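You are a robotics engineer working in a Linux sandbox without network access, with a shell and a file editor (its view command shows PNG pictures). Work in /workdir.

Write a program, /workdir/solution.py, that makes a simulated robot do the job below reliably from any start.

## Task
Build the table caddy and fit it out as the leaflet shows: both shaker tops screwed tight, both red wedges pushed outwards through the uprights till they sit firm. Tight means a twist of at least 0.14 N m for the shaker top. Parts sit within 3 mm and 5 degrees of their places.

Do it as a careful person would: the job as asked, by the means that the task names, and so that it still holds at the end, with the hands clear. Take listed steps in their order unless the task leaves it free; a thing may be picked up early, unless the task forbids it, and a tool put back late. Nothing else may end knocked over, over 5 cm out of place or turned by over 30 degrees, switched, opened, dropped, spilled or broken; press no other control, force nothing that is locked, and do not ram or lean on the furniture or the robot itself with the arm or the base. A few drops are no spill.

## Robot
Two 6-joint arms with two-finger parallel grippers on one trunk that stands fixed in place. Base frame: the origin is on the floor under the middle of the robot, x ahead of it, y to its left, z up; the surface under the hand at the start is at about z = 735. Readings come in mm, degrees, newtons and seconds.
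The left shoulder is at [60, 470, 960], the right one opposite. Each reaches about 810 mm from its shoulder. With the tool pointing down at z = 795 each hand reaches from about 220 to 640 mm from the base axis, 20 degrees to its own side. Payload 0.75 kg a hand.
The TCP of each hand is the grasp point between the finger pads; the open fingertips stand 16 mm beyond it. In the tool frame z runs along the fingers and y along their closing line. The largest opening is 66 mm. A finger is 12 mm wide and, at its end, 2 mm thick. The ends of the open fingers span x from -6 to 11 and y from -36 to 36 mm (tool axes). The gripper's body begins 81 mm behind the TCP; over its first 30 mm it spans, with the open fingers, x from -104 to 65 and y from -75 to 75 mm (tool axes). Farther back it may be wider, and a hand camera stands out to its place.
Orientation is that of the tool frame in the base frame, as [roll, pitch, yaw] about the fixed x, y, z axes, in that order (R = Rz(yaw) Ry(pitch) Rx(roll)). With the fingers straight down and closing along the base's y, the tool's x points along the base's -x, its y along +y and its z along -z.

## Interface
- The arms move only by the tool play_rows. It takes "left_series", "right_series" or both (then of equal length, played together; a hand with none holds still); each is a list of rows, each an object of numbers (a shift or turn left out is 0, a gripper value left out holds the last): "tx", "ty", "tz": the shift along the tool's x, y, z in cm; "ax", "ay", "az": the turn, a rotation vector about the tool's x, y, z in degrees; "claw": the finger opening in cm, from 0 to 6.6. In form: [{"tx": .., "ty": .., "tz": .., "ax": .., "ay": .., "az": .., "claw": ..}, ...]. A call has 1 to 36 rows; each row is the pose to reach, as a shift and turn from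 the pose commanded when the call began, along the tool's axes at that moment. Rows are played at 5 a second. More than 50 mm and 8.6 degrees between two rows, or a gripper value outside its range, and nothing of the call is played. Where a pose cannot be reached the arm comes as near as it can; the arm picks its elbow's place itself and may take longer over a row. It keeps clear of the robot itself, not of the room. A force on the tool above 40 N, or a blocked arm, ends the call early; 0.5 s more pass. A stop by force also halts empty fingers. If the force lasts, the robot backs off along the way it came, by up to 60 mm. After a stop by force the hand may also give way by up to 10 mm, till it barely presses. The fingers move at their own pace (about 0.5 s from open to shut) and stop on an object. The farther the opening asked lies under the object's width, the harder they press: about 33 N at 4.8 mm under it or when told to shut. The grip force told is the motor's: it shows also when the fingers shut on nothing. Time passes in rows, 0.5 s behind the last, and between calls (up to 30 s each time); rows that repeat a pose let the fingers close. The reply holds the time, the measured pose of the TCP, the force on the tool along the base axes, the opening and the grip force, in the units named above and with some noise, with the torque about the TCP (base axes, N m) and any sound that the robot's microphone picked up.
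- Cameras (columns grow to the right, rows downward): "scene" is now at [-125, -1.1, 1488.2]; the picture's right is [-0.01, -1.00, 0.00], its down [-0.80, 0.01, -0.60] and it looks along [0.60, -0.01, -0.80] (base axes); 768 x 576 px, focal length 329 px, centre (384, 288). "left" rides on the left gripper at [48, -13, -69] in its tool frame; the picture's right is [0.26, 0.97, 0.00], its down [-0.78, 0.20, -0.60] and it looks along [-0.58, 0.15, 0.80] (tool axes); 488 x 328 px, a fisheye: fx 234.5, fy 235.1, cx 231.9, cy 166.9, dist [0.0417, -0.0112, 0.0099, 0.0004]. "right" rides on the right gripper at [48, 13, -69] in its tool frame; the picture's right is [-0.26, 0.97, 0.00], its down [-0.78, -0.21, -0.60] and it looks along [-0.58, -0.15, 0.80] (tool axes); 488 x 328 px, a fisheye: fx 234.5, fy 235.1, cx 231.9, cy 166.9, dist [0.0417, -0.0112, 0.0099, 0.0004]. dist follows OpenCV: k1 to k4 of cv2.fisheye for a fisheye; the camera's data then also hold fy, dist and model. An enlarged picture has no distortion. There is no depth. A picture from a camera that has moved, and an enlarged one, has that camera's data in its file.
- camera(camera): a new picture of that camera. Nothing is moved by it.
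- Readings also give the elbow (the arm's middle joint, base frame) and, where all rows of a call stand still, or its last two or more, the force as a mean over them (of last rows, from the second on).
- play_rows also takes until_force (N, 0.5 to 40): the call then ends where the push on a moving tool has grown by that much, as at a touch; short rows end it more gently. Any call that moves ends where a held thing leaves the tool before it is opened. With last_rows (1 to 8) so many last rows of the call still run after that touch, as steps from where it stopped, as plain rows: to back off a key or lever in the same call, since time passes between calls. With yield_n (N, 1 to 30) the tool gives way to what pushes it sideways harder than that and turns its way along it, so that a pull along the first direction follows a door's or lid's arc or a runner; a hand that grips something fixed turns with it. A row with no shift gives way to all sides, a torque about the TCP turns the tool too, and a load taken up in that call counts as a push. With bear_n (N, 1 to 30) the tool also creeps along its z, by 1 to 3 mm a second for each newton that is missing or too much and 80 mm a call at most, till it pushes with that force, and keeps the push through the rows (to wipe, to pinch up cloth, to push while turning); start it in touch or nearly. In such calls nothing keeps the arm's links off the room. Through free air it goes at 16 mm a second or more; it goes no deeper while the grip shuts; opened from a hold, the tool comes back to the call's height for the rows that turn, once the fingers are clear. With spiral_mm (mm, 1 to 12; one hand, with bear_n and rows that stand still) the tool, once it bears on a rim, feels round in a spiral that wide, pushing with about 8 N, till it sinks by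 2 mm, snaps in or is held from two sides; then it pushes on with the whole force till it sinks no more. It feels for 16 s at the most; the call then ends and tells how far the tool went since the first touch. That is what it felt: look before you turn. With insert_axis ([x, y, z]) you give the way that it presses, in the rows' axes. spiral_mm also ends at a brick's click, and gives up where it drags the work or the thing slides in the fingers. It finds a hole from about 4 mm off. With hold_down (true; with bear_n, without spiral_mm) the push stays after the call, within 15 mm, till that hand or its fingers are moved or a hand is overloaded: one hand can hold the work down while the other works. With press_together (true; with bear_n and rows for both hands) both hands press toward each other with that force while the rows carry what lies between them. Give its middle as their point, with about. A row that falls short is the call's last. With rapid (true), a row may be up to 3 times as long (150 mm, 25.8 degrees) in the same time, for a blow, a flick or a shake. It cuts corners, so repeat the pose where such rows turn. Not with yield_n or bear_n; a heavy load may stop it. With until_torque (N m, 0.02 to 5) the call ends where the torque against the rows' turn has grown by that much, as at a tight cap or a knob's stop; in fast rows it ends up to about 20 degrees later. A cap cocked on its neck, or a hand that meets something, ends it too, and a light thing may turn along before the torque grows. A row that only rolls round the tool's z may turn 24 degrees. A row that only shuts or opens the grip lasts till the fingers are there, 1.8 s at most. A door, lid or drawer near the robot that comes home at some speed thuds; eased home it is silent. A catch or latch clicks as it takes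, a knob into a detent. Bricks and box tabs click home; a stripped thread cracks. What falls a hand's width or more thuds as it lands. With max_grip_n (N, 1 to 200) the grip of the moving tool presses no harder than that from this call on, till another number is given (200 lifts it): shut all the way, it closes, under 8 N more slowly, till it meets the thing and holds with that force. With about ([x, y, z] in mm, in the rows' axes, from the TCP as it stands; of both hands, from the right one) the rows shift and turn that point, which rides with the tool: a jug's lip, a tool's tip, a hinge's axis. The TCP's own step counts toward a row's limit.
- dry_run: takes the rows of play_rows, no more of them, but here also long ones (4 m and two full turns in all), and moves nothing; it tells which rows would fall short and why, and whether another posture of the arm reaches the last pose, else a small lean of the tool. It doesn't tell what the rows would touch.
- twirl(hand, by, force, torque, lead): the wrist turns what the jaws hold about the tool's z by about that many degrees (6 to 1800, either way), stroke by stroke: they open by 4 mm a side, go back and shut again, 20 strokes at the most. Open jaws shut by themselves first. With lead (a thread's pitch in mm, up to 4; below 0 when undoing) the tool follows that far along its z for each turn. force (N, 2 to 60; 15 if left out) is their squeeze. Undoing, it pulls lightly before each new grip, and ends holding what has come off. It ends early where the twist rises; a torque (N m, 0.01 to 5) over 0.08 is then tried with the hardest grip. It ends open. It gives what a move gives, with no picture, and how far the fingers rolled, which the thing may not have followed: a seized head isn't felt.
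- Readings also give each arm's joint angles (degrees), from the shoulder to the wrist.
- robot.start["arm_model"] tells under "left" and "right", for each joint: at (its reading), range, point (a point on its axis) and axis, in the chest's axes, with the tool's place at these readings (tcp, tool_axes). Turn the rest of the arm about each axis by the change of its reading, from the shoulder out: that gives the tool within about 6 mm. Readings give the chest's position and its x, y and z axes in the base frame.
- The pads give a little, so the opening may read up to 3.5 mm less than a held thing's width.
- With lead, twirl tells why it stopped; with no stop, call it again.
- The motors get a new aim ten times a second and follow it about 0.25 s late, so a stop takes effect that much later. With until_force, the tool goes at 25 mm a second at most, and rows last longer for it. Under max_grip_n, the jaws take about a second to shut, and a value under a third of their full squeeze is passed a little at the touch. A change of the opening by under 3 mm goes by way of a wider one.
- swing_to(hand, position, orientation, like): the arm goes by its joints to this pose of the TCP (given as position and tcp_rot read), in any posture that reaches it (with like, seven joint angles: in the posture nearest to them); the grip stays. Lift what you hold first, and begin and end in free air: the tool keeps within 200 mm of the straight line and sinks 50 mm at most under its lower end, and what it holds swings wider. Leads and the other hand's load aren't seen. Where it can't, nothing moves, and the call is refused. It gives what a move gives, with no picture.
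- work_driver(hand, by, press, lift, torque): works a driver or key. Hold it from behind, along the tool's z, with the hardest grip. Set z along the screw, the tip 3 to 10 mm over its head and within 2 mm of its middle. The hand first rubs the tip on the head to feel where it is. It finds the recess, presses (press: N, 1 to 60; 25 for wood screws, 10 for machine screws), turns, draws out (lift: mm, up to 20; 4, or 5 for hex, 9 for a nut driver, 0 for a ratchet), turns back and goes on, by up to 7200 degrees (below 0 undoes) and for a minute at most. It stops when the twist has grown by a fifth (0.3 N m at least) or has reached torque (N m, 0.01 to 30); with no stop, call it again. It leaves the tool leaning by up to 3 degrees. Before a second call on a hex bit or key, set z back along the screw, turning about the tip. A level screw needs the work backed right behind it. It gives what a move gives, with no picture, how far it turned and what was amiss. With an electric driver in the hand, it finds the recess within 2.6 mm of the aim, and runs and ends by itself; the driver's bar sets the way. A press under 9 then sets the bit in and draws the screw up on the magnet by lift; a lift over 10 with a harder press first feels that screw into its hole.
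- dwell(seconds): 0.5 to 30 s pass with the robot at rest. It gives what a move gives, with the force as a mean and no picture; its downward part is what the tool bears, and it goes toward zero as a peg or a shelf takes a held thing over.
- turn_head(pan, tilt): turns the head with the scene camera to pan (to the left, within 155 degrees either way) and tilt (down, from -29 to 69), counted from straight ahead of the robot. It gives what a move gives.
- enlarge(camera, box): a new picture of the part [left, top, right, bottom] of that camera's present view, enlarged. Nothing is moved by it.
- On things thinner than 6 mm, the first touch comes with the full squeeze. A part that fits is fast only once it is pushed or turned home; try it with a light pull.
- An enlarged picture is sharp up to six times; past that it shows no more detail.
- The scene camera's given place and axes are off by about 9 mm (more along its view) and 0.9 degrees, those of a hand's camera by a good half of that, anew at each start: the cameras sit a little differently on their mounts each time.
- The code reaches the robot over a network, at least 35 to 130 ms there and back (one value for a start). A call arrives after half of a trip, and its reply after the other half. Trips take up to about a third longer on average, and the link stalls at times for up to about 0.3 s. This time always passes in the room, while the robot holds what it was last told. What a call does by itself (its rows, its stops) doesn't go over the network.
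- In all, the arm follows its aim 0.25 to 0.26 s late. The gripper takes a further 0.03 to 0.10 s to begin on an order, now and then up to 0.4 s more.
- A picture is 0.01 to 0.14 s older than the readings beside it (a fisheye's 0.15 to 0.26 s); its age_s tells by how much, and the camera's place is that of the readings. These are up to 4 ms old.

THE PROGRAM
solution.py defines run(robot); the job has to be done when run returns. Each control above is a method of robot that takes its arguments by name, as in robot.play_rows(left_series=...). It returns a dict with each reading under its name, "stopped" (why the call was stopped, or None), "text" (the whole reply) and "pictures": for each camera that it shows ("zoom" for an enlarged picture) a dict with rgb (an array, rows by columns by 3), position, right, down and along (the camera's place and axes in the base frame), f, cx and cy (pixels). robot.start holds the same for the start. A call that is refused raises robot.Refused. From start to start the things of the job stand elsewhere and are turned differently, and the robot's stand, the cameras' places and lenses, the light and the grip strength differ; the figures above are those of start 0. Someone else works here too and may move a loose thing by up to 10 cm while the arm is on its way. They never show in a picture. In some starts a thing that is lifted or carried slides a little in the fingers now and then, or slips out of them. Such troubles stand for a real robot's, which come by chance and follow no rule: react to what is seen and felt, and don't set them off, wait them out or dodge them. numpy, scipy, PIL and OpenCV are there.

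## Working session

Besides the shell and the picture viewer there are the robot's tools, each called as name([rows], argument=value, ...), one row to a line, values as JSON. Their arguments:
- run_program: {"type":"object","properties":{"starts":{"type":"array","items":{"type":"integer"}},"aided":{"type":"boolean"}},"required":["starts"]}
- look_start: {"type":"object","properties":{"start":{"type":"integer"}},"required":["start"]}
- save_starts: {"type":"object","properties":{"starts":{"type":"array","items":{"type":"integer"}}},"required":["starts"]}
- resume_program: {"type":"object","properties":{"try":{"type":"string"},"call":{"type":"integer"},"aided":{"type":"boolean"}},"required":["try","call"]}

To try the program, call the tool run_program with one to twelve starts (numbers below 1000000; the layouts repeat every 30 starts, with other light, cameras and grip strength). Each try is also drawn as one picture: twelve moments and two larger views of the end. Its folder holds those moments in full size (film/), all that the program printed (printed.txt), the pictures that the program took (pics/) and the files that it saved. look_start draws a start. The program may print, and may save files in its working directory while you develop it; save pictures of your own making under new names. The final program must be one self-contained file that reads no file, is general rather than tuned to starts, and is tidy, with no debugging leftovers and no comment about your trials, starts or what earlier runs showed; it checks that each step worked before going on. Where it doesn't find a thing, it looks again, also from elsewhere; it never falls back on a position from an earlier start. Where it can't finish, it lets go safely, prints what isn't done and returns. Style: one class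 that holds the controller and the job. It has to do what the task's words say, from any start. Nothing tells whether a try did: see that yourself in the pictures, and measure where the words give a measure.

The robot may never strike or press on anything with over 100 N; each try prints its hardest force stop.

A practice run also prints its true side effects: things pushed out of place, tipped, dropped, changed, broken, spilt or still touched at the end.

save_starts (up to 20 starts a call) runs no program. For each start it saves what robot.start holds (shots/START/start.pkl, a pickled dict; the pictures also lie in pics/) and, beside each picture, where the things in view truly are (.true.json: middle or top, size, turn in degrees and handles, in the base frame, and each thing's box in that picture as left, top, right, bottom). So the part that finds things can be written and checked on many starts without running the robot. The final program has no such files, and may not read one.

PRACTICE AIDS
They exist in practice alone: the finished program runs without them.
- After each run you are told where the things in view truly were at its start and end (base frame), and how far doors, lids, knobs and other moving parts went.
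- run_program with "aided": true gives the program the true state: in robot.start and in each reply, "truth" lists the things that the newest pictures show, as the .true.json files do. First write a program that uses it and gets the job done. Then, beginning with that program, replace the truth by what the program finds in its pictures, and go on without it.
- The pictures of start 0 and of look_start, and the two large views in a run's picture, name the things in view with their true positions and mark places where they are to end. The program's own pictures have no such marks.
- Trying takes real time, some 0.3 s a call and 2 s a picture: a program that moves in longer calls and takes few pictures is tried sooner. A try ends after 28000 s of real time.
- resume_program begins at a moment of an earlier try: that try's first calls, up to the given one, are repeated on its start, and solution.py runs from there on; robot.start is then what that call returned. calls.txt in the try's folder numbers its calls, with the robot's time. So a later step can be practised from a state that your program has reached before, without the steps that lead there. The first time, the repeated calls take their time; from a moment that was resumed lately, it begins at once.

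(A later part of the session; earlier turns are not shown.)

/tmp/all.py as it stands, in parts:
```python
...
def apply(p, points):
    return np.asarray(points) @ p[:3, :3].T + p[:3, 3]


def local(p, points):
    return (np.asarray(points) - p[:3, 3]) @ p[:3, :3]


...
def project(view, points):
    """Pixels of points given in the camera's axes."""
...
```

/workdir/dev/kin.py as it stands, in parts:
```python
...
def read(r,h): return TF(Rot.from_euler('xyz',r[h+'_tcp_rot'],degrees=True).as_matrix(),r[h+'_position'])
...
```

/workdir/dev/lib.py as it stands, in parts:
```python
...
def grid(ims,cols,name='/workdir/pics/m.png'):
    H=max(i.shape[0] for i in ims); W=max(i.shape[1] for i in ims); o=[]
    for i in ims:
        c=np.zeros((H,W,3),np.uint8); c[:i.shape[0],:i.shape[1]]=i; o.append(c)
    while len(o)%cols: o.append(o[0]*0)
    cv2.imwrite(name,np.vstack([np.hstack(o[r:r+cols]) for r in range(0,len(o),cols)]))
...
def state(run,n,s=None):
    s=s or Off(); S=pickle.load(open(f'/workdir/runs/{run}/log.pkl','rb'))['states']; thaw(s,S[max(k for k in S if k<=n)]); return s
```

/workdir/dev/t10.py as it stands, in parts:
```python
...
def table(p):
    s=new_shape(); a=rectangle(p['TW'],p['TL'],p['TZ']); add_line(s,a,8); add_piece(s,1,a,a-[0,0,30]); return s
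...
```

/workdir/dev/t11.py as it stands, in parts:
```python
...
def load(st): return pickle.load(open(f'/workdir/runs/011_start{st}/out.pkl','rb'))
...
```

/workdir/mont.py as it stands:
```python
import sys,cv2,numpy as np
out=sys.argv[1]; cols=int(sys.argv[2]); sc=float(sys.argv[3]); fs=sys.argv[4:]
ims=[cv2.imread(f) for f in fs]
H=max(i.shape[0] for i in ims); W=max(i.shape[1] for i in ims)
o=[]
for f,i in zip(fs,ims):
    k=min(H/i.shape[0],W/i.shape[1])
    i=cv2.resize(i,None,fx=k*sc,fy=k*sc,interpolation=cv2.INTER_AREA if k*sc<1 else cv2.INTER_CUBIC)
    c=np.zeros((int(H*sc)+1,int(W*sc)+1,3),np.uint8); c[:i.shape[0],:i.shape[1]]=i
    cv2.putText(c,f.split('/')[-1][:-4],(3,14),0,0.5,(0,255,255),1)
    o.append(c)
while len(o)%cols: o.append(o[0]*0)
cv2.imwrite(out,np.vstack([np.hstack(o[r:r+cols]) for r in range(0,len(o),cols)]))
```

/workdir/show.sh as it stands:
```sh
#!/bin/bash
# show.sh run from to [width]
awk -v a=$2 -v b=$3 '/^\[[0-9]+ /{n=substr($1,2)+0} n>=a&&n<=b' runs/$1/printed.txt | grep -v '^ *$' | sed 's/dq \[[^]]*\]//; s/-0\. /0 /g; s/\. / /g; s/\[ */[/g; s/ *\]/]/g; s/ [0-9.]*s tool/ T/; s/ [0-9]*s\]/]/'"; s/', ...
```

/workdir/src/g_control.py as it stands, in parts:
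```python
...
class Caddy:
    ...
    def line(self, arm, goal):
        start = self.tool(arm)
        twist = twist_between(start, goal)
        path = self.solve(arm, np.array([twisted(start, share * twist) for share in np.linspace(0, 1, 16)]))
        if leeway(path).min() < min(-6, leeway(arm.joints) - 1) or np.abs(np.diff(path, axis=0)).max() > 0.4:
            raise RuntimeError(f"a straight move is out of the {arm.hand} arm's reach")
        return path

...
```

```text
truly, at the start (base frame, mm): caddy base middle [565.0, -30.0, 743.0], turned -86.0 degrees; pierced plate middle [565.0, 250.0, 755.0], turned -90.0 degrees; handle bar middle [395.0, -77.0, 742.0], turned -93.0 degrees; dark upright middle [620.0, -260.0, 852.0], turned -90.0 degrees; red wedge middle [629.0, -460.0, 743.0], turned -58.0 degrees; lacquered holder middle [393.0, 115.0, 794.0], turned 8.0 degrees; spice shaker middle [556.0, -471.0, 772.0], turned 7.0 degrees; dark upright middle [620.0, -340.0, 852.0], turned -90.0 degrees; red wedge middle [380.0, -288.0, 743.0], turned -47.0 degrees; lacquered holder middle [391.0, 364.0, 794.0], turned 106.0 degrees; spice shaker middle [403.0, -390.0, 772.0], turned -82.0 degrees; toothpick pot middle [589.0, -555.0, 766.0], turned -86.0 degrees; shaker top middle [699.0, -332.0, 743.0], turned -61.0 degrees; shaker top middle [411.0, -524.0, 743.0], turned 151.0 degrees
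truly, at the end (base frame, mm): caddy base middle [408.0, -31.0, 743.0], turned -91.0 degrees; pierced plate middle [409.0, -30.0, 785.0], turned -91.0 degrees; handle bar middle [408.0, -31.0, 928.0], turned 89.0 degrees; dark upright middle [406.0, -139.0, 850.0], turned -91.0 degrees; red wedge middle [411.0, 70.0, 944.0], turned 89.0 degrees; lacquered holder middle [466.0, 13.0, 810.0], turned -1.0 degrees; spice shaker middle [354.0, 36.0, 788.0], turned 44.0 degrees; dark upright middle [411.0, 77.0, 850.0], turned -91.0 degrees; red wedge middle [406.0, -133.0, 943.0], turned -91.0 degrees; lacquered holder middle [464.0, -79.0, 810.0], turned -91.0 degrees; spice shaker middle [352.0, -95.0, 788.0], turned 168.0 degrees; toothpick pot middle [353.0, -30.0, 782.0], turned -107.0 degrees; shaker top middle [352.0, -95.0, 823.0], turned 30.0 degrees; shaker top middle [354.0, 36.0, 823.0], turned 172.0 degrees
                                                                                                                                                                                                                                                                                                                                                                                                                                                                                                                                                                                                                                                                                                                                                                                                                                                                                                                                                                                                                                                                                                                                                                                                                                                                                                                                                                                                                                                                                                                          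                                                                                                                                                                                                                                                                                                                                                                                                                                                                                                                                                                                                                                                                                                                                                                                                                                                                            
EVENTS 751 row 1 steps farther than a row can; nothing moved ['tighten', 'regrip'
END ok up1.1 up0.1 pl1.4 ho1.0 ho1.0 po1.0 sh0.8 sh1.5 to0.9 to1.6 ba0.0 we+0.5(1.3) we+1.5(1.5) wall 2093

start 23: the program ran to its end; ended at 1430 s after 910 calls; force stops 0; side effects: none; picture: runs/033_start23/film.png
truly, at the start (base frame, mm): caddy base middle [521.0, -29.0, 743.0], turned -90.0 degrees; pierced plate middle [515.0, 250.0, 755.0], turned -90.0 degrees; handle bar middle [305.0, 2.0, 742.0], turned -86.0 degrees; dark upright middle [570.0, -260.0, 852.0], turned -90.0 degrees; red wedge middle [472.0, -337.0, 743.0], turned -84.0 degrees; lacquered holder middle [332.0, 209.0, 794.0], turned -125.0 degrees; spice shaker middle [376.0, -335.0, 772.0], turned -135.0 degrees; dark upright middle [570.0, -340.0, 852.0], turned -90.0 degrees; red wedge middle [675.0, -261.0, 743.0], turned 126.0 degrees; lacquered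 holder middle [335.0, 359.0, 794.0], turned 67.0 degrees; spice shaker middle [684.0, -343.0, 772.0], turned -72.0 degrees; toothpick pot middle [756.0, -305.0, 766.0], turned 62.0 degrees; shaker top middle [476.0, -522.0, 743.0], turned 40.0 degrees; shaker top middle [389.0, -430.0, 743.0], turned -143.0 degrees
truly, at the end (base frame, mm): caddy base middle [401.0, -29.0, 743.0], turned -91.0 degrees; pierced plate middle [400.0, -28.0, 785.0], turned -91.0 degrees; handle bar middle [401.0, -29.0, 928.0], turned 89.0 degrees; dark upright middle [399.0, -136.0, 850.0], turned 89.0 degrees; red wedge middle [403.0, 73.0, 944.0], turned 88.0 degrees; lacquered holder middle [459.0, 16.0, 810.0], turned -1.0 degrees; spice shaker middle [345.0, 39.0, 788.0], turned -53.0 degrees; dark upright middle [403.0, 79.0, 850.0], turned -91.0 degrees; red wedge middle [400.0, -131.0, 943.0], turned -91.0 degrees; lacquered holder middle [458.0, -76.0, 810.0], turned -91.0 degrees; spice shaker middle [343.0, -93.0, 788.0], turned 139.0 degrees; toothpick pot middle [345.0, -27.0, 782.0], turned -4.0 degrees; shaker top middle [343.0, -93.0, 823.0], turned -99.0 degrees; shaker top middle [345.0, 39.0, 823.0], turned -114.0 degrees
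                                                                                                                                                                                                                                                                                                                                                                                                                                                                                                                                                                                                                                                                                                                                                                                                                                                                                                                                                                                                                                                                                                                                                                                                                                                                                                                                                                                                                                                                                                                                                                                                                                                                                                                                                                                                                                                                                                                                                                                                                                                                                                                                                                                                                                                                                                                                                                                                               
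EVENTS 232 the holder is not where it was ['pick', 'take_hold', 'reach']
END ok up0.1 up1.0 pl1.4 ho0.2 ho0.8 po1.0 sh1.6 sh1.3 to1.6 to1.4 ba0.0 we+1.5(1.5) we+1.5(1.7) wall 1922

start 25: the program ran to its end; ended at 1570 s after 993 calls; force stops 0; side effects: none; picture: runs/033_start25/film.png
truly, at the start (base frame, mm): caddy base middle [526.0, 11.0, 743.0], turned -99.0 degrees; pierced plate middle [515.0, 300.0, 755.0], turned -90.0 degrees; handle bar middle [336.0, 7.0, 742.0], turned -90.0 degrees; dark upright middle [570.0, -210.0, 852.0], turned -90.0 degrees; red wedge middle [476.0, -253.0, 743.0], turned -166.0 degrees; lacquered holder middle [322.0, 220.0, 794.0], turned 72.0 degrees; spice shaker middle [528.0, -475.0, 772.0], turned 38.0 degrees; dark upright middle [570.0, -290.0, 852.0], turned -90.0 degrees; red wedge middle [495.0, -395.0, 743.0], turned -128.0 degrees; lacquered holder middle [344.0, 339.0, 794.0], turned -66.0 degrees; spice shaker middle [670.0, -184.0, 772.0], turned 5.0 degrees; toothpick pot middle [384.0, -509.0, 766.0], turned -20.0 degrees; shaker top middle [265.0, -112.0, 743.0], turned -141.0 degrees; shaker top middle [401.0, -295.0, 743.0], turned -20.0 degrees
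truly, at the end (base frame, mm): caddy base middle [399.0, -31.0, 743.0], turned -88.0 degrees; pierced plate middle [399.0, -31.0, 785.0], turned -88.0 degrees; handle bar middle [399.0, -31.0, 928.0], turned 92.0 degrees; dark upright middle [403.0, -139.0, 850.0], turned -88.0 degrees; red wedge middle [403.0, -132.0, 944.0], turned -88.0 degrees; lacquered holder middle [457.0, -75.0, 810.0], turned 92.0 degrees; spice shaker middle [340.0, 33.0, 788.0], turned -51.0 degrees; dark upright middle [395.0, 77.0, 850.0], turned -88.0 degrees; red wedge middle [395.0, 71.0, 943.0], turned 92.0 degrees; lacquered holder middle [453.0, 17.0, 810.0], turned 92.0 degrees; spice shaker middle [345.0, -98.0, 788.0], turned 139.0 degrees; toothpick pot middle [342.0, -33.0, 782.0], turned -18.0 degrees; shaker top middle [340.0, 33.0, 823.0], turned -139.0 degrees; shaker top middle [345.0, -98.0, 823.0], turned -173.0 degrees
                                                                                                                                                                                                                                                                                                                                                                                                                                                                                                                                                                                                                                                                                                                                                                                                                                                                                                                                                                                                                                                                                                                                                                                                                                                                                                                                                                                                                                                                                                                        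                                                                                                                                                                                                                                                                                                                                                                                                                                                                                                                                                                                                                                                                                                                                                                                                                                                                     
EVENTS 425 LOST shaker ; 426 the shaker is not where it was ['pick', 'take_hold', 'reach']
END ok up0.2 up0.2 pl0.0 ho1.4 ho0.6 po1.0 sh0.7 sh1.0 to0.8 to1.0 ba0.0 we+1.6(1.6) we+0.6(0.7) wall 2144

start 26: the program ran to its end; ended at 1553 s after 985 calls; force stops 0; side effects: none; picture: runs/033_start26/film.png
truly, at the start (base frame, mm): caddy base middle [520.0, -26.0, 743.0], turned -179.0 degrees; pierced plate middle [515.0, 300.0, 755.0], turned -90.0 degrees; handle bar middle [337.0, 22.0, 742.0], turned 88.0 degrees; dark upright middle [570.0, -210.0, 852.0], turned -90.0 degrees; red wedge middle [304.0, -366.0, 743.0], turned -85.0 degrees; lacquered holder middle [305.0, 232.0, 794.0], turned 178.0 degrees; spice shaker middle [357.0, -276.0, 772.0], turned -136.0 degrees; dark upright middle [570.0, -290.0, 852.0], turned -90.0 degrees; red wedge middle [319.0, -466.0, 743.0], turned 62.0 degrees; lacquered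 holder middle [351.0, 431.0, 794.0], turned 45.0 degrees; spice shaker middle [486.0, -258.0, 772.0], turned -93.0 degrees; toothpick pot middle [540.0, -478.0, 766.0], turned -16.0 degrees; shaker top middle [416.0, -188.0, 743.0], turned -101.0 degrees; shaker top middle [473.0, -408.0, 743.0], turned -133.0 degrees
truly, at the end (base frame, mm): caddy base middle [401.0, -25.0, 743.0], turned -93.0 degrees; pierced plate middle [402.0, -24.0, 785.0], turned -93.0 degrees; handle bar middle [401.0, -24.0, 928.0], turned -93.0 degrees; dark upright middle [395.0, -132.0, 850.0], turned 87.0 degrees; red wedge middle [407.0, 77.0, 943.0], turned 86.0 degrees; lacquered holder middle [455.0, -73.0, 810.0], turned -3.0 degrees; spice shaker middle [341.0, -86.0, 788.0], turned -172.0 degrees; dark upright middle [407.0, 83.0, 850.0], turned -93.0 degrees; red wedge middle [395.0, -125.0, 944.0], turned -94.0 degrees; lacquered holder middle [461.0, 19.0, 810.0], turned -3.0 degrees; spice shaker middle [350.0, 46.0, 788.0], turned 0.0 degrees; toothpick pot middle [345.0, -20.0, 782.0], turned -23.0 degrees; shaker top middle [341.0, -86.0, 823.0], turned 132.0 degrees; shaker top middle [350.0, 46.0, 823.0], turned 158.0 degrees
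                                                                                                                                                                                                                                                                                                                                                                                                                                                                                                                                                                                                                                                                                                                                                                                                                                                                                                                                                                                                                                                                                                                                                                                                                                                                                                                                                                                                                                                                                                                                                                                                                                                                                                                                                                                                                                                                                                                                                                                                                                                                                                                                                                                                                                                                                                                                                                                                      
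EVENTS 726 row 1 steps farther than a row can; nothing moved ['tighten', 'regrip'
END ok up0.4 up0.9 pl1.4 ho1.2 ho1.1 po2.1 sh2.6 sh2.1 to2.6 to2.1 ba1.0 we+1.7(1.8) we-0.3(0.8) wall 2120

start 27: the program ran to its end; ended at 1507 s after 947 calls; force stops 0; side effects: none; picture: runs/033_start27/film.png
truly, at the start (base frame, mm): caddy base middle [523.0, 25.0, 743.0], turned -66.0 degrees; pierced plate middle [515.0, 350.0, 755.0], turned -90.0 degrees; handle bar middle [335.0, 50.0, 742.0], turned -90.0 degrees; dark upright middle [570.0, -160.0, 852.0], turned -90.0 degrees; red wedge middle [683.0, -385.0, 743.0], turned -24.0 degrees; lacquered holder middle [342.0, 258.0, 794.0], turned -144.0 degrees; spice shaker middle [536.0, -431.0, 772.0], turned 113.0 degrees; dark upright middle [570.0, -240.0, 852.0], turned -90.0 degrees; red wedge middle [509.0, -190.0, 743.0], turned 127.0 degrees; lacquered holder middle [337.0, 436.0, 794.0], turned 179.0 degrees; spice shaker middle [346.0, -384.0, 772.0], turned 60.0 degrees; toothpick pot middle [551.0, -344.0, 766.0], turned 100.0 degrees; shaker top middle [287.0, -194.0, 743.0], turned -114.0 degrees; shaker top middle [272.0, -88.0, 743.0], turned 90.0 degrees
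truly, at the end (base frame, mm): caddy base middle [390.0, -29.0, 743.0], turned -89.0 degrees; pierced plate middle [390.0, -28.0, 785.0], turned -89.0 degrees; handle bar middle [390.0, -29.0, 928.0], turned 91.0 degrees; dark upright middle [392.0, -136.0, 850.0], turned -89.0 degrees; red wedge middle [391.0, -130.0, 944.0], turned -90.0 degrees; lacquered holder middle [446.0, 18.0, 810.0], turned 1.0 degrees; spice shaker middle [333.0, 38.0, 788.0], turned -50.0 degrees; dark upright middle [388.0, 79.0, 850.0], turned -89.0 degrees; red wedge middle [389.0, 73.0, 943.0], turned 91.0 degrees; lacquered holder middle [448.0, -74.0, 810.0], turned 1.0 degrees; spice shaker middle [336.0, -94.0, 788.0], turned 26.0 degrees; toothpick pot middle [334.0, -28.0, 782.0], turned 70.0 degrees; shaker top middle [336.0, -94.0, 823.0], turned 115.0 degrees; shaker top middle [333.0, 38.0, 823.0], turned -88.0 degrees
                                                                                                                                                                                                                                                                                                                                                                                                                                                                                                                                                                                                                                                                                                                                                                                                                                                                                                                                                                                                                                                                                                                                                                                                                                                                                                                                                                                                                                                                                                                              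                                                                                                                                                                                                                                                                                                                                                                                                                                                                                                                                                                                                                                                                                                                                                                                                                                                                                                                                                  
EVENTS 
END ok up0.1 up1.0 pl1.0 ho0.2 ho0.2 po2.0 sh2.0 sh2.1 to2.0 to2.2 ba0.0 we+1.5(1.7) we+0.5(0.9) wall 2038

start 28: the program ran to its end; ended at 1448 s after 929 calls; force stops 0; side effects: none; picture: runs/033_start28/film.png
truly, at the start (base frame, mm): caddy base middle [522.0, -35.0, 743.0], turned 166.0 degrees; pierced plate middle [515.0, 300.0, 755.0], turned -90.0 degrees; handle bar middle [313.0, 14.0, 742.0], turned 97.0 degrees; dark upright middle [570.0, -210.0, 852.0], turned -90.0 degrees; red wedge middle [384.0, -234.0, 743.0], turned -161.0 degrees; lacquered holder middle [324.0, 230.0, 794.0], turned -158.0 degrees; spice shaker middle [677.0, -435.0, 772.0], turned 95.0 degrees; dark upright middle [570.0, -290.0, 852.0], turned -90.0 degrees; red wedge middle [402.0, -278.0, 743.0], turned 163.0 degrees; lacquered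 holder middle [343.0, 367.0, 794.0], turned 36.0 degrees; spice shaker middle [408.0, -415.0, 772.0], turned 120.0 degrees; toothpick pot middle [284.0, -187.0, 766.0], turned 87.0 degrees; shaker top middle [314.0, -421.0, 743.0], turned 49.0 degrees; shaker top middle [335.0, -336.0, 743.0], turned 150.0 degrees
truly, at the end (base frame, mm): caddy base middle [402.0, 2.0, 743.0], turned -79.0 degrees; pierced plate middle [402.0, 2.0, 785.0], turned -79.0 degrees; handle bar middle [402.0, 2.0, 928.0], turned 101.0 degrees; dark upright middle [424.0, -104.0, 850.0], turned -79.0 degrees; red wedge middle [423.0, -98.0, 943.0], turned -78.0 degrees; lacquered holder middle [467.0, -32.0, 810.0], turned 12.0 degrees; spice shaker middle [360.0, -72.0, 788.0], turned 121.0 degrees; dark upright middle [381.0, 107.0, 850.0], turned -79.0 degrees; red wedge middle [382.0, 101.0, 944.0], turned 100.0 degrees; lacquered holder middle [448.0, 59.0, 810.0], turned 102.0 degrees; spice shaker middle [335.0, 56.0, 788.0], turned -32.0 degrees; toothpick pot middle [348.0, -9.0, 782.0], turned 18.0 degrees; shaker top middle [360.0, -72.0, 823.0], turned -96.0 degrees; shaker top middle [335.0, 56.0, 823.0], turned 111.0 degrees
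                                                                                                                                                                                                                                                                                                                                                                                                                                                                                                                                                                                                                                                                                                                                                                                                                                                                                                                                                                                                                                                                                                                                                                                                                                                                                                                                                                                                                                                                                                                                                                                                                                                                                                                                                                                                                                                                                                                                                                                                                                                                                                                                                                                                                                                                                                                                                                                                                                                                                
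EVENTS 
END ok up1.1 up1.4 pl0.0 ho1.5 ho0.4 po1.0 sh0.6 sh1.5 to0.6 to1.5 ba0.0 we+0.5(0.9) we+1.7(2.3) wall 1943

start 29: the program ran to its end; ended at 1563 s after 944 calls; force stops 0; side effects: none; picture: runs/033_start29/film.png
truly, at the start (base frame, mm): caddy base middle [529.0, -55.0, 743.0], turned 179.0 degrees; pierced plate middle [515.0, 300.0, 755.0], turned -90.0 degrees; handle bar middle [512.0, 113.0, 742.0], turned -173.0 degrees; dark upright middle [570.0, -210.0, 852.0], turned -90.0 degrees; red wedge middle [498.0, -400.0, 743.0], turned -87.0 degrees; lacquered holder middle [349.0, 224.0, 794.0], turned 93.0 degrees; spice shaker middle [330.0, -254.0, 772.0], turned -176.0 degrees; dark upright middle [570.0, -290.0, 852.0], turned -90.0 degrees; red wedge middle [319.0, -391.0, 743.0], turned -139.0 degrees; lacquered holder middle [334.0, 323.0, 794.0], turned 151.0 degrees; spice shaker middle [447.0, -292.0, 772.0], turned 114.0 degrees; toothpick pot middle [562.0, -414.0, 766.0], turned 124.0 degrees; shaker top middle [444.0, -221.0, 743.0], turned -91.0 degrees; shaker top middle [645.0, -217.0, 743.0], turned -67.0 degrees
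truly, at the end (base frame, mm): caddy base middle [409.0, 1.0, 743.0], turned -81.0 degrees; pierced plate middle [408.0, 0.0, 785.0], turned -81.0 degrees; handle bar middle [409.0, 0.0, 928.0], turned 99.0 degrees; dark upright middle [425.0, -106.0, 850.0], turned -81.0 degrees; red wedge middle [425.0, -101.0, 943.0], turned -81.0 degrees; lacquered holder middle [458.0, 54.0, 810.0], turned 9.0 degrees; spice shaker middle [363.0, -74.0, 788.0], turned 126.0 degrees; dark upright middle [392.0, 107.0, 850.0], turned -81.0 degrees; red wedge middle [393.0, 100.0, 944.0], turned 98.0 degrees; lacquered holder middle [472.0, -37.0, 810.0], turned -171.0 degrees; spice shaker middle [343.0, 56.0, 788.0], turned -113.0 degrees; toothpick pot middle [353.0, -9.0, 782.0], turned 127.0 degrees; shaker top middle [343.0, 56.0, 823.0], turned -22.0 degrees; shaker top middle [363.0, -74.0, 823.0], turned -107.0 degrees
                                                                                                                                                                                                                                                                                                                                                                                                                                                                                                                                                                                                                                                                                                                                                                                                                                                                                                                                                                                                                                                                                                                                                                                                                                                                                                                                                                                                                                                                                                                            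                                                                                                                                                                                                                                                                                                                                                                                                                                                                                                                                                                                                                                                                                                                                                                                                                                                                                                                                      
EVENTS 98 LOST shaker
END ok up0.7 up1.0 pl1.4 ho1.4 ho1.6 po1.4 sh1.5 sh1.5 to1.5 to1.5 ba1.0 we-0.2(0.4) we+2.7(2.8) wall 2072
```

```bash
cd /workdir; for s in 5 12 16 19 21 23 25 26 27 28 29; do echo -n "$s: "; awk '/>> drive_wedge/{f=1} f&&/grip/{printf "%s/%s/%s ",$4,$6,$8} />> release/{if(f)printf " | "; f=0}' runs/033_start$s/printed.txt; echo; done; grep -n "shaker" runs/033_start2/printed.txt | grep -v "measure \[sss" | cut -c1-150 | head -30; ./show.sh 033_start12 78 112 170 | grep -v "sss"
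```

```text
5: 45/45.1/0.2 43/42.8/0.2 42/42.8/0.0 41/41.7/3.3  | 45/44.9/0.2 43/42.8/0.2 42/42.8/0.3 41/41.8/2.4  | 
12: 45/45.0/0.0 43/43.0/0.0 42/42.1/0.5 41/41.9/1.8  | 45/44.9/0.0 43/43.0/0.0 42/42.1/0.6 41/41.9/2.4  | 
16: 45/45.0/0.2 43/43.2/0.0 42/42.4/1.3 41/42.1/2.1  | 45/44.9/0.1 43/42.8/0.2 42/42.8/0.1 41/42.0/1.2  | 
19: 45/45.1/0.1 43/43.0/0.0 42/42.0/0.1 41/41.6/1.6  | 45/44.8/0.0 43/43.0/0.1 42/43.0/0.3 41/42.0/1.4  | 
21: 45/45.0/0.4 43/43.2/0.7 42/42.4/0.5 41/41.6/2.8  | 45/44.7/0.0 43/42.9/0.0 42/42.9/0.0 41/41.3/2.1  | 
23: 45/45.0/0.0 43/42.8/0.6 42/42.8/0.2 41/41.5/1.7  | 45/44.9/0.1 43/42.8/0.0 42/42.8/0.0 41/41.9/1.5  | 
25: 45/45.0/0.1 43/43.1/0.7 42/42.4/1.3 41/42.4/1.1  | 45/45.0/0.4 43/43.1/0.2 42/42.4/0.7 41/42.2/0.6  | 
26: 45/44.9/0.1 43/42.9/0.1 42/42.2/0.7 41/41.9/0.5 40/40.6/2.8  | 45/44.9/0.0 43/42.9/0.2 42/42.9/0.0 41/41.9/3.0  | 
27: 45/44.9/0.2 43/43.0/0.1 42/42.1/0.1 41/41.7/1.9  | 45/44.9/0.2 43/42.8/0.1 42/42.1/0.9 41/41.9/2.0  | 
28: 45/45.0/0.0 43/42.9/0.2 42/42.3/1.3 41/41.7/1.2  | 45/45.0/0.0 43/43.2/0.2 42/42.6/1.4 41/41.7/1.4  | 
29: 45/44.8/0.1 43/42.9/0.0 42/42.2/0.6 41/41.8/1.5  | 45/44.8/0.0 43/42.9/0.0 42/42.9/0.0 41/41.4/2.2  | 
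15:[18 6s] measure ['s'] m1.00 n174 s0.3 0.1s  | shaker m1.00 n174 [-0.4  0.1  0.  -0.   0.   0. ]
16:[18 6s] detect shaker (array([ 347.1, -341.8,  772. ]), np.float64(-107.9), 0)
17:[18 6s] detect shaker False
23:[21 6s] measure ['s'] m0.53 n171 s0.4 0.1s  | shaker m0.53 n171 [ 0.7 -0.6  0.  -0.   0.   0. ]
24:[22 6s] measure ['s'] m0.40 n171 s2.4 0.2s  | shaker m0.40 n171 [-6.5  1.4 -0.1  0.  -0.1 -0. ]
25:[22 6s] measure ['s'] m0.41 n172 s1.0 0.1s  | shaker m0.41 n172 [-2.1  0.2 -0.   0.1 -0.  -0. ]
26:[22 6s] measure ['s'] m0.45 n171 s1.2 0.1s  | shaker m0.45 n171 [ 1.9 -0.  -0.   0.1 -0.   0. ]
27:[22 6s] detect shaker False
28:[22 6s] detect shaker False
29:[23 6s] measure ['s'] m0.95 n114 s0.4 0.1s  | shaker top m0.95 n114 [-0.2 -0.2  0.  -0.  -0.   0. ]
30:[23 6s] detect shaker top (array([ 259. , -476.6,  742.8]), np.float64(152.3), 0)
31:[24 6s] measure ['s'] m0.98 n103 s0.2 0.1s  | shaker top m0.98 n103 [ 0.2 -0.4 -0.  -0.  -0.   0. ]
32:[24 6s] detect shaker top (array([ 498.4, -457.6,  742.8]), np.float64(24.0), 0)
38:[27 6s] measure ['s'] m0.38 n171 s2.4 0.1s  | shaker m0.38 n171 [-6.6  1.5 -0.   0.1 -0.   0. ]
39:[27 6s] measure ['s'] m0.41 n172 s1.0 0.0s  | shaker m0.41 n172 [-1.   0.4 -0.   0.1 -0.1  0. ]
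40:[27 6s] measure ['s'] m0.45 n171 s1.1 0.0s  | shaker m0.45 n171 [ 1.7  0.3 -0.1  0.1 -0.  -0. ]
41:[27 6s] detect shaker False
65:[74 144s] measure ['s', 's', 's'] m0.99 n174 s0.1 0.0s  | shaker m0.99 n174 [ 0.  0. -0. -0.  0. -0.]
70:[74 144s] measure ['s', 's', 's'] m0.95 n114 s0.1 0.0s  | shaker top m0.95 n114 [ 0. -0.  0. -0. -0.  0.]
71:[74 144s] measure ['s', 's', 's'] m0.96 n103 s0.1 0.0s  | shaker top m0.96 n103 [ 0.1 -0.   0.   0.   0.   0. ]
74:[78 144s] measure ['s'] m0.40 n171 s2.8 0.1s  | shaker m0.40 n171 [-7.7  1.6 -0.   0.1 -0.1  0. ]
75:[78 144s] measure ['s'] m0.40 n171 s1.0 0.0s  | shaker m0.40 n171 [-1.7  0.4 -0.   0.1 -0.1  0. ]
76:[78 144s] measure ['s'] m0.44 n172 s1.0 0.0s  | shaker m0.44 n172 [-0.1  0.7 -0.1  0.1 -0.  -0. ]
77:[78 144s] detect shaker False
78:[81 144s] >> find shaker
79:[82 144s] measure ['s'] m0.39 n171 s2.4 0.1s  | shaker m0.39 n171 [-7.   1.2 -0.   0.  -0.   0. ]
80:[82 144s] measure ['s'] m0.77 n151 s1.1 0.0s  | shaker m0.77 n151 [-1.3  0.6  0.   0.1 -0.   1.7]
81:[82 144s] measure ['s'] m0.44 n109 s0.9 0.0s  | shaker m0.44 n109 [-0.2  0.8 -0.1  0.1 -0.1  0. ]
82:[82 144s] measure ['s'] m0.48 n108 s1.1 0.0s  | shaker m0.48 n108 [-0.   1.2 -0.   0.1 -0.1 -0. ]
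83:[82 144s] measure ['s'] m0.41 n171 s0.8 0.0s  | shaker m0.41 n171 [-1.7  0.4 -0.   0.1 -0.   0. ]
[79] measure [sl] m0.95 n402 s0.5 T [-0.1 0.2 -0.1 0 0 0] | handle bar m0.95 n402 [0 0 0 0 0 0.]
[84] drive l 6 contact err [-0.8 2 -1.3 0.4 0 0.1] F [-0.9, 2.6, 2.4] T [0.1, 0.11, 0.0] w 53.7
[85] grip 0 w 35.2 F 26.9
[88] measure [sl] m0.96 n350 s1.2 T [0.1 0.2 0.2 0 0 0] | handle bar m0.96 n350 [-0.7 0 -0.2 -0.2 0 0]
[88] >> set_down left
[91] measure [sl] m0.43 n292 s6.0 T [0.3 1.4 1.2 0 0 -0.1] | handle bar m0.30 n217 [1.5 -0.2 -5.4 -2.4 -13 -0.4]
[91] measure [sl] m0.79 n338 s7.7 T [0.2 1 0.6 -0.3 -0.1 0.1] | handle bar m0.80 n259 [0 -0.4 -31.6 0.7 1.4 0.1]
drawing the base near: the handle bar is not seen in the fingers
[91] >> recover
[91] !! the handle bar is not seen in the fingers [make_roomset_asideset_downsight_load]
[92] TRUTH base [534 -25 735.] -172
[92] SEEN
[92] >> release left
[95] >> place_base
[99] measure [s] m0.22 n253 s3.6 0.1s | handle bar m0.22 n253 [1.7 8.8 1.5 -0.1 0.6 -0.5]
[99] measure [s] m0.98 n252 s5.4 0.1s | handle bar m0.98 n252 [-4.4 -6.5 -23.5 -0.3 1.1 -0.1]
[99] >> drag
[102] measure [sr] m0.08 n389 s3.2 T [1.5 0.2 -0.1 0 0 0] | base m0.08 n389 [-4.4 2 0.1 0 0.1 0.7]
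[102] measure [sr] m0.13 n376 s6.6 T [3.3 0.2 -0.9 0 0 0] | base m0.13 n376 [-13.5 7.8 0.4 0 0 -3.2]
[102] !! LOST base
[104] measure [r] m0.89 n163 s0.8 0.2s | base m0.89 n163 [-0.2 -0.7 0.1 0 -0.1 0.1]
[104] detect base (array([493.6, -68.5, 743.1]), np.float64(-173.4), 0)
drawing the base near: the base is not where it was
[104] >> recover
[104] !! the base is not where it was [dragtake_holdreach]
[105] TRUTH base [499 -74 735.] -173
[105] SEEN
[106] >> place_base
[109] >> set_aside toothpick pot
[109] >> pick toothpick pot
[112] measure [sr] m1.00 n264 s1.2 T [-0.2 0.1 0 0.1 0.1 0] | toothpick pot m1.00 n248 [0 0 0 0 0 0.]
```

```bash
cd /workdir && for s in 3 4 6 7 8 10 13 17 20; do echo -n "$s: "; awk '/>> drive_wedge/{f=1} f&&/grip 4[0-2]|grip 3/{printf "%s/%s/%s ",$4,$6,$8} />> release/{if(f)printf " | "; f=0}' runs/032_start$s/printed.txt; grep -o "we[+-].*wall" runs/032_start$s/printed.txt; done; for r in 032_start3 032_start4 032_start6 032_start7 033_start5 033_start12 033_start16 033_start26 033_start29; do grep SEEN runs/$r/printed.txt | tail -1 | grep -o "| \(upright\|wedge\|bar\)[^|]*" | tr -d '\n' | tr -s ' '; echo; done; sed -n 84,100p runs/033_start2/printed.txt | cut -c1-140; grep -n "detect shaker (" runs/033_start2/printed.txt
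```

```text
3: 42/42.2/0.5 41/41.6/1.3  | 42/41.8/0.5 41/41.8/0.4 40/40.8/1.8  | we+1.9(2.2)/2 we+2.7(2.8) wall
4: 42/42.9/0.5 41/41.4/1.1  | 42/42.9/0.1 41/41.3/2.1  | we+2.5(2.6) we+1.5(2.0) wall
6: 42/42.3/0.8 41/41.5/1.1  | 42/42.6/0.6 41/41.5/2.5  | we+1.5(1.5)/2 we+2.5(2.8) wall
7: 42/42.2/0.6 41/41.0/1.8  | 42/42.8/0.2 41/41.8/1.9  | we+1.1(1.2) we+3.2(3.4) wall
8: 42/42.3/0.0 41/41.4/2.1  | 42/42.0/0.1 41/41.7/1.6  | we+2.5(2.6) we+2.5(2.5) wall
10: 42/42.3/0.2 41/41.9/1.8  | 42/42.4/0.1 41/41.9/1.5  | we+1.5(1.5) we+2.5(2.6) wall
13: 42/42.3/0.7 41/41.2/1.8  | 42/42.8/0.2 41/41.4/1.9  | we+2.5(2.5) we+1.5(1.5) wall
17: 42/42.6/0.2 41/40.7/0.0 40/40.7/0.0 39/39.9/2.2  | 42/42.2/1.2 41/41.6/0.9  | we+1.5(2.0)/2 we+2.5(2.8) wall
20: 42/42.1/1.1 41/41.6/0.9  | 42/42.8/0.1 41/41.2/1.7  | we+2.7(3.0) we+2.5(2.5) wall
| bar [ 0.8 0.2 186. ] t0.2 | upright [108.2 0.5 1. ] t0.1 | upright [-108.3 0.3 1.1] t0.1 | wedge [-101.6 0.4 200.1] t0.2 | wedge [103.7 0. 200.3] t1.2
| bar [ 0.5 -0.1 186. ] t0.2 | upright [108.1 0.3 1. ] t0.0 | upright [-107.9 -0.1 1. ] t0.0 | wedge [102.4 0.2 200.1] t0.1 | wedge [-102.1 -0.1 200.3] t1.7
| bar [ -0. -0.5 186. ] t0.1 | upright [108.2 -0. 1. ] t0.1 | upright [-108. -0. 1.] t0.0 | wedge [-101.5 -0.1 200.2] t0.2 | wedge [103. -0.6 200.4] t0.4
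| bar [ 0.6 -0.5 186. ] t0.2 | upright [108.1 0.2 1.1] t0.2 | upright [-107.8 0. 1.1] t0.0 | wedge [-101.7 -0.4 200.2] t0.3 | wedge [103.2 -0.2 200.4] t0.3
| bar [ 0.4 0.1 186. ] t0.2 | upright [108.2 0.6 1. ] t0.1 | upright [-107.9 0.5 1. ] t0.3 | wedge [101.5 -0.4 200.2] t0.2 | wedge [-101.2 0.4 200.1] t0.2
| bar [ 0.2 0.4 186. ] t0.3 | upright [108. 0. 1.] t0.0 | upright [-108.1 0.4 1.1] t0.3 | wedge [101.8 0.1 200.2] t0.2 | wedge [-101.2 -0. 200.5] t0.5
| bar [ 0.2 0.8 186.1] t0.1 | upright [107.9 0.5 1.1] t0.1 | upright [-107.8 0.3 1.1] t0.1 | wedge [-100.8 0. 200.1] t0.1 | wedge [101.5 0.3 200.1] t0.1 
| bar [ -0. -0.1 186. ] t0.2 | upright [108. 0.1 1. ] t0.2 | upright [-108.2 0.5 1. ] t0.1 | wedge [-101.8 0.2 200.1] t0.1 | wedge [101.1 -0.2 200.3] t0.3
| bar [ 0.3 -0. 186. ] t0.3 | upright [107.9 0. 1. ] t0.2 | upright [-108.1 0.5 1. ] t0.2 | wedge [-101. 0.2 200.1] t0.2 | wedge [101.7 0.3 200. ] t0.4 
[82 144s] measure ['s'] m0.77 n104 s2.0 0.0s  | shaker m0.77 n104 [ 2.1  1.2 -0.1  0.  -0.   4.6]
[82 144s] measure ['s'] m0.77 n151 s2.5 0.0s  | shaker m0.77 n151 [-3.8  2.2  0.   0.1 -0.   5.8]
[82 144s] measure ['s'] m0.35 n174 s0.8 0.0s  | shaker m0.35 n174 [ 1.8  0.4  0.  -0.  -0.   1.3]
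[82 144s] measure ['s'] m0.41 n109 s1.0 0.0s  | shaker m0.41 n109 [ 0.   1.3 -0.   0.1 -0.1 -0. ]
[82 144s] measure ['s'] m0.47 n109 s2.1 0.0s  | shaker m0.47 n109 [ 5.9 -0.6  0.   0.1 -0.  -0. ]
[82 144s] detect shaker (array([685.6, -83.4, 755.9]), np.float64(-174.1), 90)
[82 144s] >> set_aside handle bar
[82 144s] >> pick handle bar
[85 159s] measure ['s', 'r'] m0.95 n411 s1.5 0.2s tool [-0.3  0.   0.4  0.   0.2  0. ] | handle bar m0.94 n276 [ 0.   0.1 -0.   0.   0.   0.
[88 164s]   drive r 6 contact err [ 0.  -0.9 -0.6 -0.2  0.3  0.2] dq [-0.12  0.22 -0.17 -0.03  0.37 -0.26] F [1.7, 1.3, 2.1] T [-0.1, 0.13, 
[89 165s]   grip 0 w 19.5 F 33.3
[92 167s] measure ['s', 'r'] m0.91 n350 s1.7 0.2s tool [-0.1  0.   0.2  0.   0.1  0. ] | handle bar m0.89 n248 [ 0.6 -0.8  0.2  0.2 -0.1 -0.
[92 167s] >> set_down right
[95 174s] measure ['s', 'r'] m0.95 n272 s2.3 0.2s tool [-0.5  0.7 -0.7 -0.1  0.1  0.1] | handle bar m0.95 n237 [-0.5  0.5  0.3 -0.1 -0.1  0.
[98 179s]   drive r 6 contact err [ 0.5  0.3  1.9 -0.1 -0.1 -0. ] dq [ 0.1  -0.19 -0.07 -0.08  0.26  0.09] F [-7.2, 0.9, 7.2] T [0.12, 0.16,
[98 179s] >> release right
[99 180s]   grip 28.4 w 28.8 F 0.9
16:[18 6s] detect shaker (array([ 347.1, -341.8,  772. ]), np.float64(-107.9), 0)
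89:[82 144s] detect shaker (array([685.6, -83.4, 755.9]), np.float64(-174.1), 90)
```

```bash
cd /workdir && python3 mont.py pics/m.png 2 0.6 runs/033_start2/dbg/0082.jpg runs/033_start2/dbg/0021.jpg runs/033_start2/pics/*0$(printf 76)*.png runs/033_start2/pics/*077*.png 2>&1 | tail -1; ls runs/033_start2/pics | sed -n 1,8p; ls runs/033_start2/pics | wc -l
```

```text
AttributeError: 'NoneType' object has no attribute 'shape'
000_left.json
000_left.png
000_right.json
000_right.png
000_scene.json
000_scene.png
001_left.json
001_left.png
576
```

```bash
cd /workdir && python3 mont.py pics/m.png 2 0.6 runs/033_start2/dbg/0082.jpg runs/033_start2/dbg/0021.jpg runs/033_start2/pics/005_zoom.png runs/033_start2/pics/006_zoom.png 2>&1 | tail -1
```

```text
AttributeError: 'NoneType' object has no attribute 'shape'
```

```bash
cd /workdir && ls runs/033_start2/pics | grep png | sed -n 4,14p | tr '\n' ' '; F=$(ls runs/033_start2/pics/*zoom*.png | sed -n 2,3p); python3 mont.py pics/m.png 2 0.6 runs/033_start2/dbg/0082.jpg runs/033_start2/dbg/0021.jpg $F
```

```text
001_left.png 002_right.png 007_scene.png 008_zoom.png 009_zoom.png 010_zoom.png 011_zoom.png 012_zoom.png 013_zoom.png 014_zoom.png 015_zoom.png 
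```

View /workdir/pics/m.png

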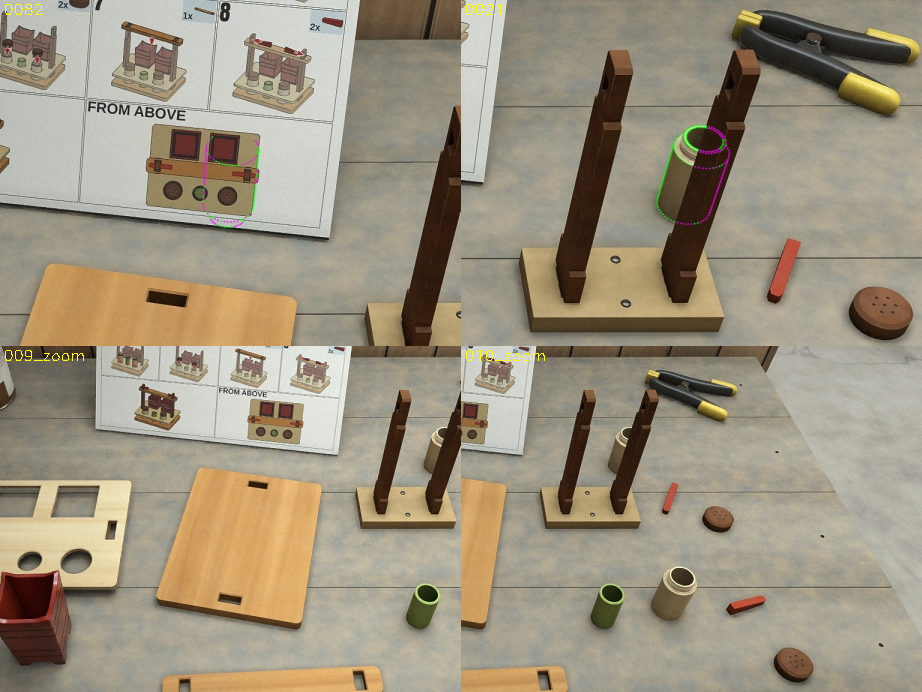

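```bash
cd /workdir && python3 - <<'EOF'
import json,glob
print({t['name'] for f in glob.glob('shots/*/pics/*scene*.true.json') for t in (lambda j:j if isinstance(j,list) else j.get('things',j.get('truth')))(json.load(open(f)))})
EOF
cat > dev/ortho.py <<'EOF'
exec(open('/workdir/dev/lib.py').read())
ims=[]
for run in sys.argv[1:]:
    s=state(run,60); F=sorted(glob.glob(f'/workdir/runs/{run}/pics/*_scene.png'))[1]; im=cv2.imread(F)
    X_,Y_=np.meshgrid(np.arange(380,-380,-2.),np.arange(680,-680,-2.),indexing='ij')
    P=apply(s.table.pose,np.stack([X_,Y_,0*X_],-1).reshape(-1,3)); px=project(s.lenses['scene'],local(s.scene,P)).reshape(*X_.shape,2).astype(np.float32)
    o=cv2.remap(im,px[...,0],px[...,1],cv2.INTER_CUBIC)[:230]
    for x in (0,100,200,300): cv2.line(o,(0,(380-x)//2),(20,(380-x)//2),(0,255,0))
    for y in range(-600,601,100): cv2.line(o,((680-y)//2,0),((680-y)//2,8+8*(y==0)),(0,255,0))
    ims.append(o)
grid(ims,2)
EOF
python3 dev/ortho.py 033_start{2,5,12,16,19,21,23,25}
```

```text
{'pierced plate', 'caddy base', 'shaker top', 'red wedge', 'leaflet', 'lacquered holder', 'spice shaker', 'toothpick pot', 'dark upright', 'handle bar'}<string>:16: DeprecationWarning: Pickle, copy, and deepcopy support will be removed from itertools in Python 3.14.
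```

View /workdir/pics/m.png

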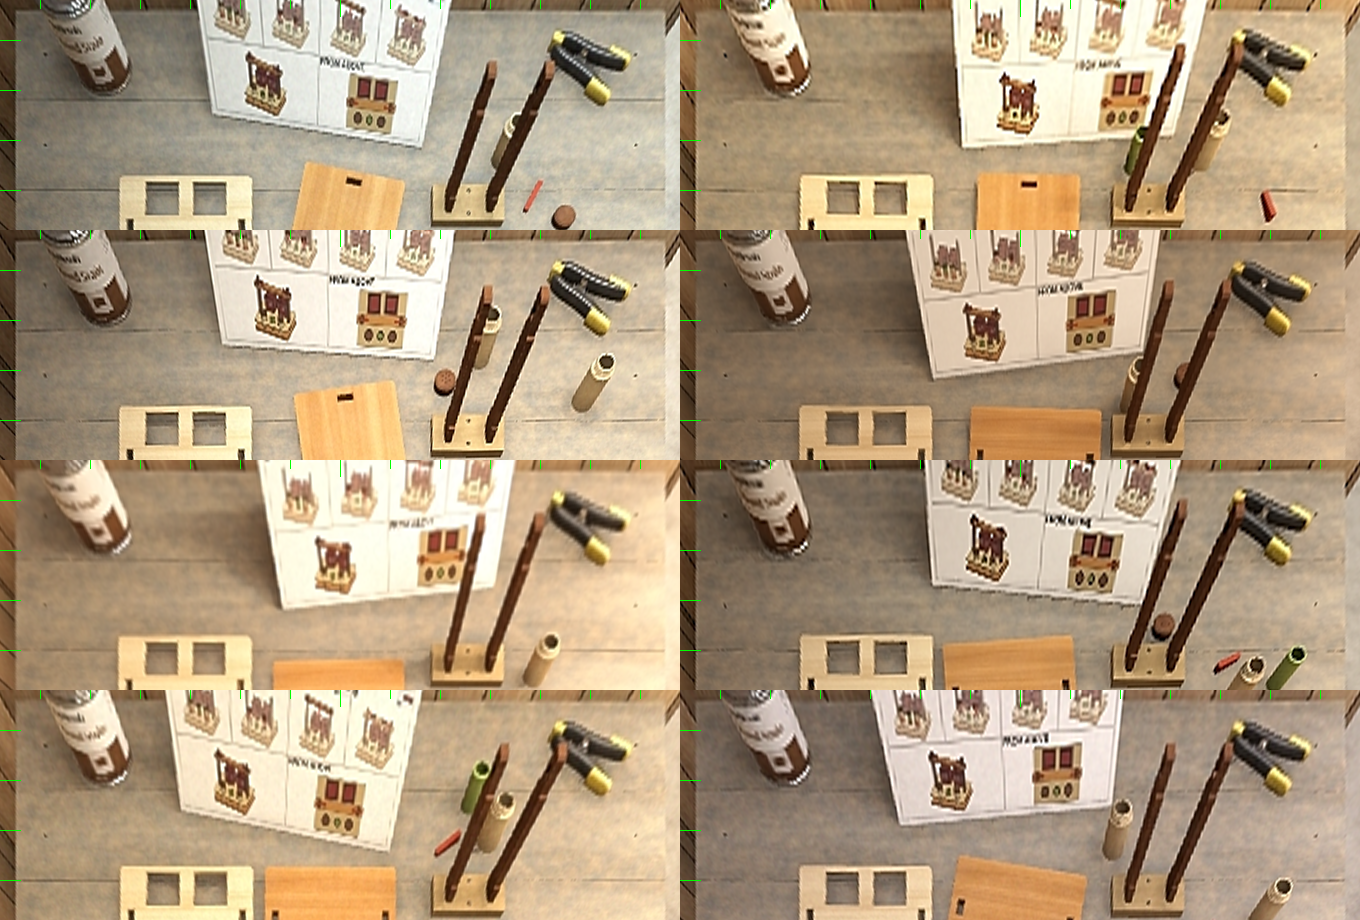

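```bash
cd /workdir && python3 - <<'EOF'
import json,glob,collections
c=collections.Counter()
for f in sorted(glob.glob('shots/*/pics/*scene*.true.json')):
    j=json.load(open(f)); j=j if isinstance(j,list) else j.get('things',j.get('truth'))
    d={t['name']:t for t in j}
    if 'leaflet' in d and 'pierced plate' in d:
        l,p=d['leaflet'],d['pierced plate']['centre']; c[(l['centre'][0]-p[0]-95,l['centre'][1]-p[1]+300,l['centre'][2],tuple(l['size']),l['yaw'],l['tilt'],tuple(l['foot_top_z']))]+=1
print(c)
EOF
```

```text
Counter({(157.0, 101.0, 868.0, (420.0, 193.0, 265.0), -88.0, 0, (735.0, 1000.0)): 1})
```

```bash
cd /workdir && grep -n "def block_shape" -A14 src/b_shapes.py; grep -n "^def " src/b_shapes.py src/c_vision.py | cut -c1-150; grep -n "def make_view" -A22 src/c_vision.py; grep -n leaflet tab.txt | head -30 | awk '{$1="";print}' | cut -c1-90 | sort | uniq | head -30; cat runs/033_start2/pics/008_zoom.json | head -c 600
```

```text
74:def block_shape(*blocks):
75-    shape = new_shape()
76-    for limits in blocks:
77-        add_piece(shape, 1, list(itertools.product(*limits)))
78-        add_solid(shape, *limits)
79-    return shape
80-
81-
82-def board_shape(length, width, thickness, slot, bevel):
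83-    shape = new_shape()
84-    bottom, top = (rounded(length - 0.15, width - 0.15, 8, z) for z in (0.3, thickness - 0.3))
85-    add_line(shape, bottom, 5)
86-    add_line(shape, top, 5)
87-    add_piece(shape, 1, bottom, top, *[rounded(length - 8, width - 8, 8, z) for z in (0, thickness)])
88-    for x in (-POST, POST):
src/b_shapes.py:3:def new_shape():
src/b_shapes.py:8:def rectangle(length, width, z, x=0.0, y=0.0):
src/b_shapes.py:12:def circle(radius, z, x=0.0, y=0.0, sides=40):
src/b_shapes.py:17:def rounded(length, width, radius, z):
src/b_shapes.py:23:def add_line(shape, points, step, weight=1.0, closed=True):
src/b_shapes.py:33:def add_piece(shape, sign, *rings):
src/b_shapes.py:44:def add_hole(shape, ring, thickness, bevel, step=2.5):
src/b_shapes.py:53:def add_slot(shape, length, width, x, y, thickness, bevel):
src/b_shapes.py:57:def add_bore(shape, radius, x, y, thickness, bevel):
src/b_shapes.py:61:def add_solid(shape, x, y, z, rounding=0.0):
src/b_shapes.py:67:def add_prism(shape, first, second, step):
src/b_shapes.py:74:def block_shape(*blocks):
src/b_shapes.py:82:def board_shape(length, width, thickness, slot, bevel):
src/b_shapes.py:93:def turned_shape(rings, barrel, *profiles):
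src/b_shapes.py:106:def slotted_shape(length, width, thickness, slot, bevel):
src/b_shapes.py:115:def plate_shape():
src/b_shapes.py:128:def upright_shape():
src/b_shapes.py:145:def holder_shape():
src/b_shapes.py:172:def wedge_shape():
src/b_shapes.py:186:def slab_shape(length, width, bottom, top, step):
src/b_shapes.py:193:def rack_shape():
src/b_shapes.py:199:def finger_shape(side):
src/c_vision.py:6:def camera_pose(picture):
src/c_vision.py:11:def make_view(picture):
src/c_vision.py:24:def project(view, points):
src/c_vision.py:34:def in_picture(view, pixels, border=3):
src/c_vision.py:38:def edge_distances(view):
src/c_vision.py:58:def edge_nearness(view, pixels, normals, scale):
src/c_vision.py:66:def edges_across(view, pixels, normals, reach):
src/c_vision.py:83:def solid_length(shape, points, eye):
src/c_vision.py:99:def in_sight(points, eye, blockers):
src/c_vision.py:107:def outline(shape, eye):
src/c_vision.py:124:def spread(mm, degrees):
src/c_vision.py:130:def frame(start, doubt=np.zeros((6, 0)), pivot=None, carrier=None):
src/c_vision.py:136:def sighting(view, camera, shape, body, blockers=()):
src/c_vision.py:142:def motion_at(item, point):
src/c_vision.py:149:def link_frames(sightings):
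src/c_vision.py:170:def set_frames(frames, unknowns):
src/c_vision.py:179:def choose_edges(seen):
src/c_vision.py:191:def linearise(seen):
src/c_vision.py:204:def search(sightings, frames, unknowns, columns):
src/c_vision.py:234:def search_frames(sightings, frames, unknowns):
src/c_vision.py:246:def refine(sightings, frames, unknowns, blurs):
src/c_vision.py:271:def fit(sightings, wide=True):
11:def make_view(picture):
12-    """A picture prepared for the search for edges."""
13-    lab = cv2.cvtColor(picture["rgb"].astype(np.float32) / 255, cv2.COLOR_RGB2Lab)
14-    lab = cv2.GaussianBlur(lab, (0, 0), 0.8) * np.float32([1, 1.3, 1.3])
15-    smooth = cv2.GaussianBlur(picture["rgb"].astype(np.float32), (0, 0), 0.8)
16-    logs = np.log(smooth + 6)
17-    return Record(rgb=picture["rgb"], lab=lab, tint=logs[..., :2] - logs[..., 1:], distances=None,
18-                  glare=np.clip((smooth[..., :2] - 215) / 40, 0, 1) ** 2, size=np.array(lab.shape[1::-1]),
19-                  focal=np.array([picture["f"], picture.get("fy", picture["f"])]),
20-                  centre=np.array([picture["cx"], picture["cy"]]) - 0.5,
21-                  bend=picture.get("dist") if picture.get("model") == "fisheye" else None)
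22-
23-
24-def project(view, points):
25-    """Pixels of points given in the camera's axes."""
26-    if view.bend is None:
27-        return view.centre + view.focal * points[..., :2] / np.maximum(points[..., 2:], 1.0)
28-    radius = norm(points[..., :2])[..., None] + 1e-9
29-    angle = np.arctan2(radius, points[..., 2:])
30-    angle = angle * (1 + sum(k * angle ** (2 * i + 2) for i, k in enumerate(view.bend)))
31-    return view.centre + view.focal * points[..., :2] * angle / radius
32-
33-
 leaflet [767.0, 51.0, 868.0] [420.0, 193.0, 265.0] -88.0 0 [735.0, 1000.0]
{"position": [-119.6, -0.0, 1495.4], "right": [0.0, -1.0, 0.0], "down": [-0.743, 0.0, -0.6693], "along": [0.6693, 0.0, -0.743], "f": 1075.6, "cx": 823.2, "cy": 235.0, "age_s": 0.045}
```

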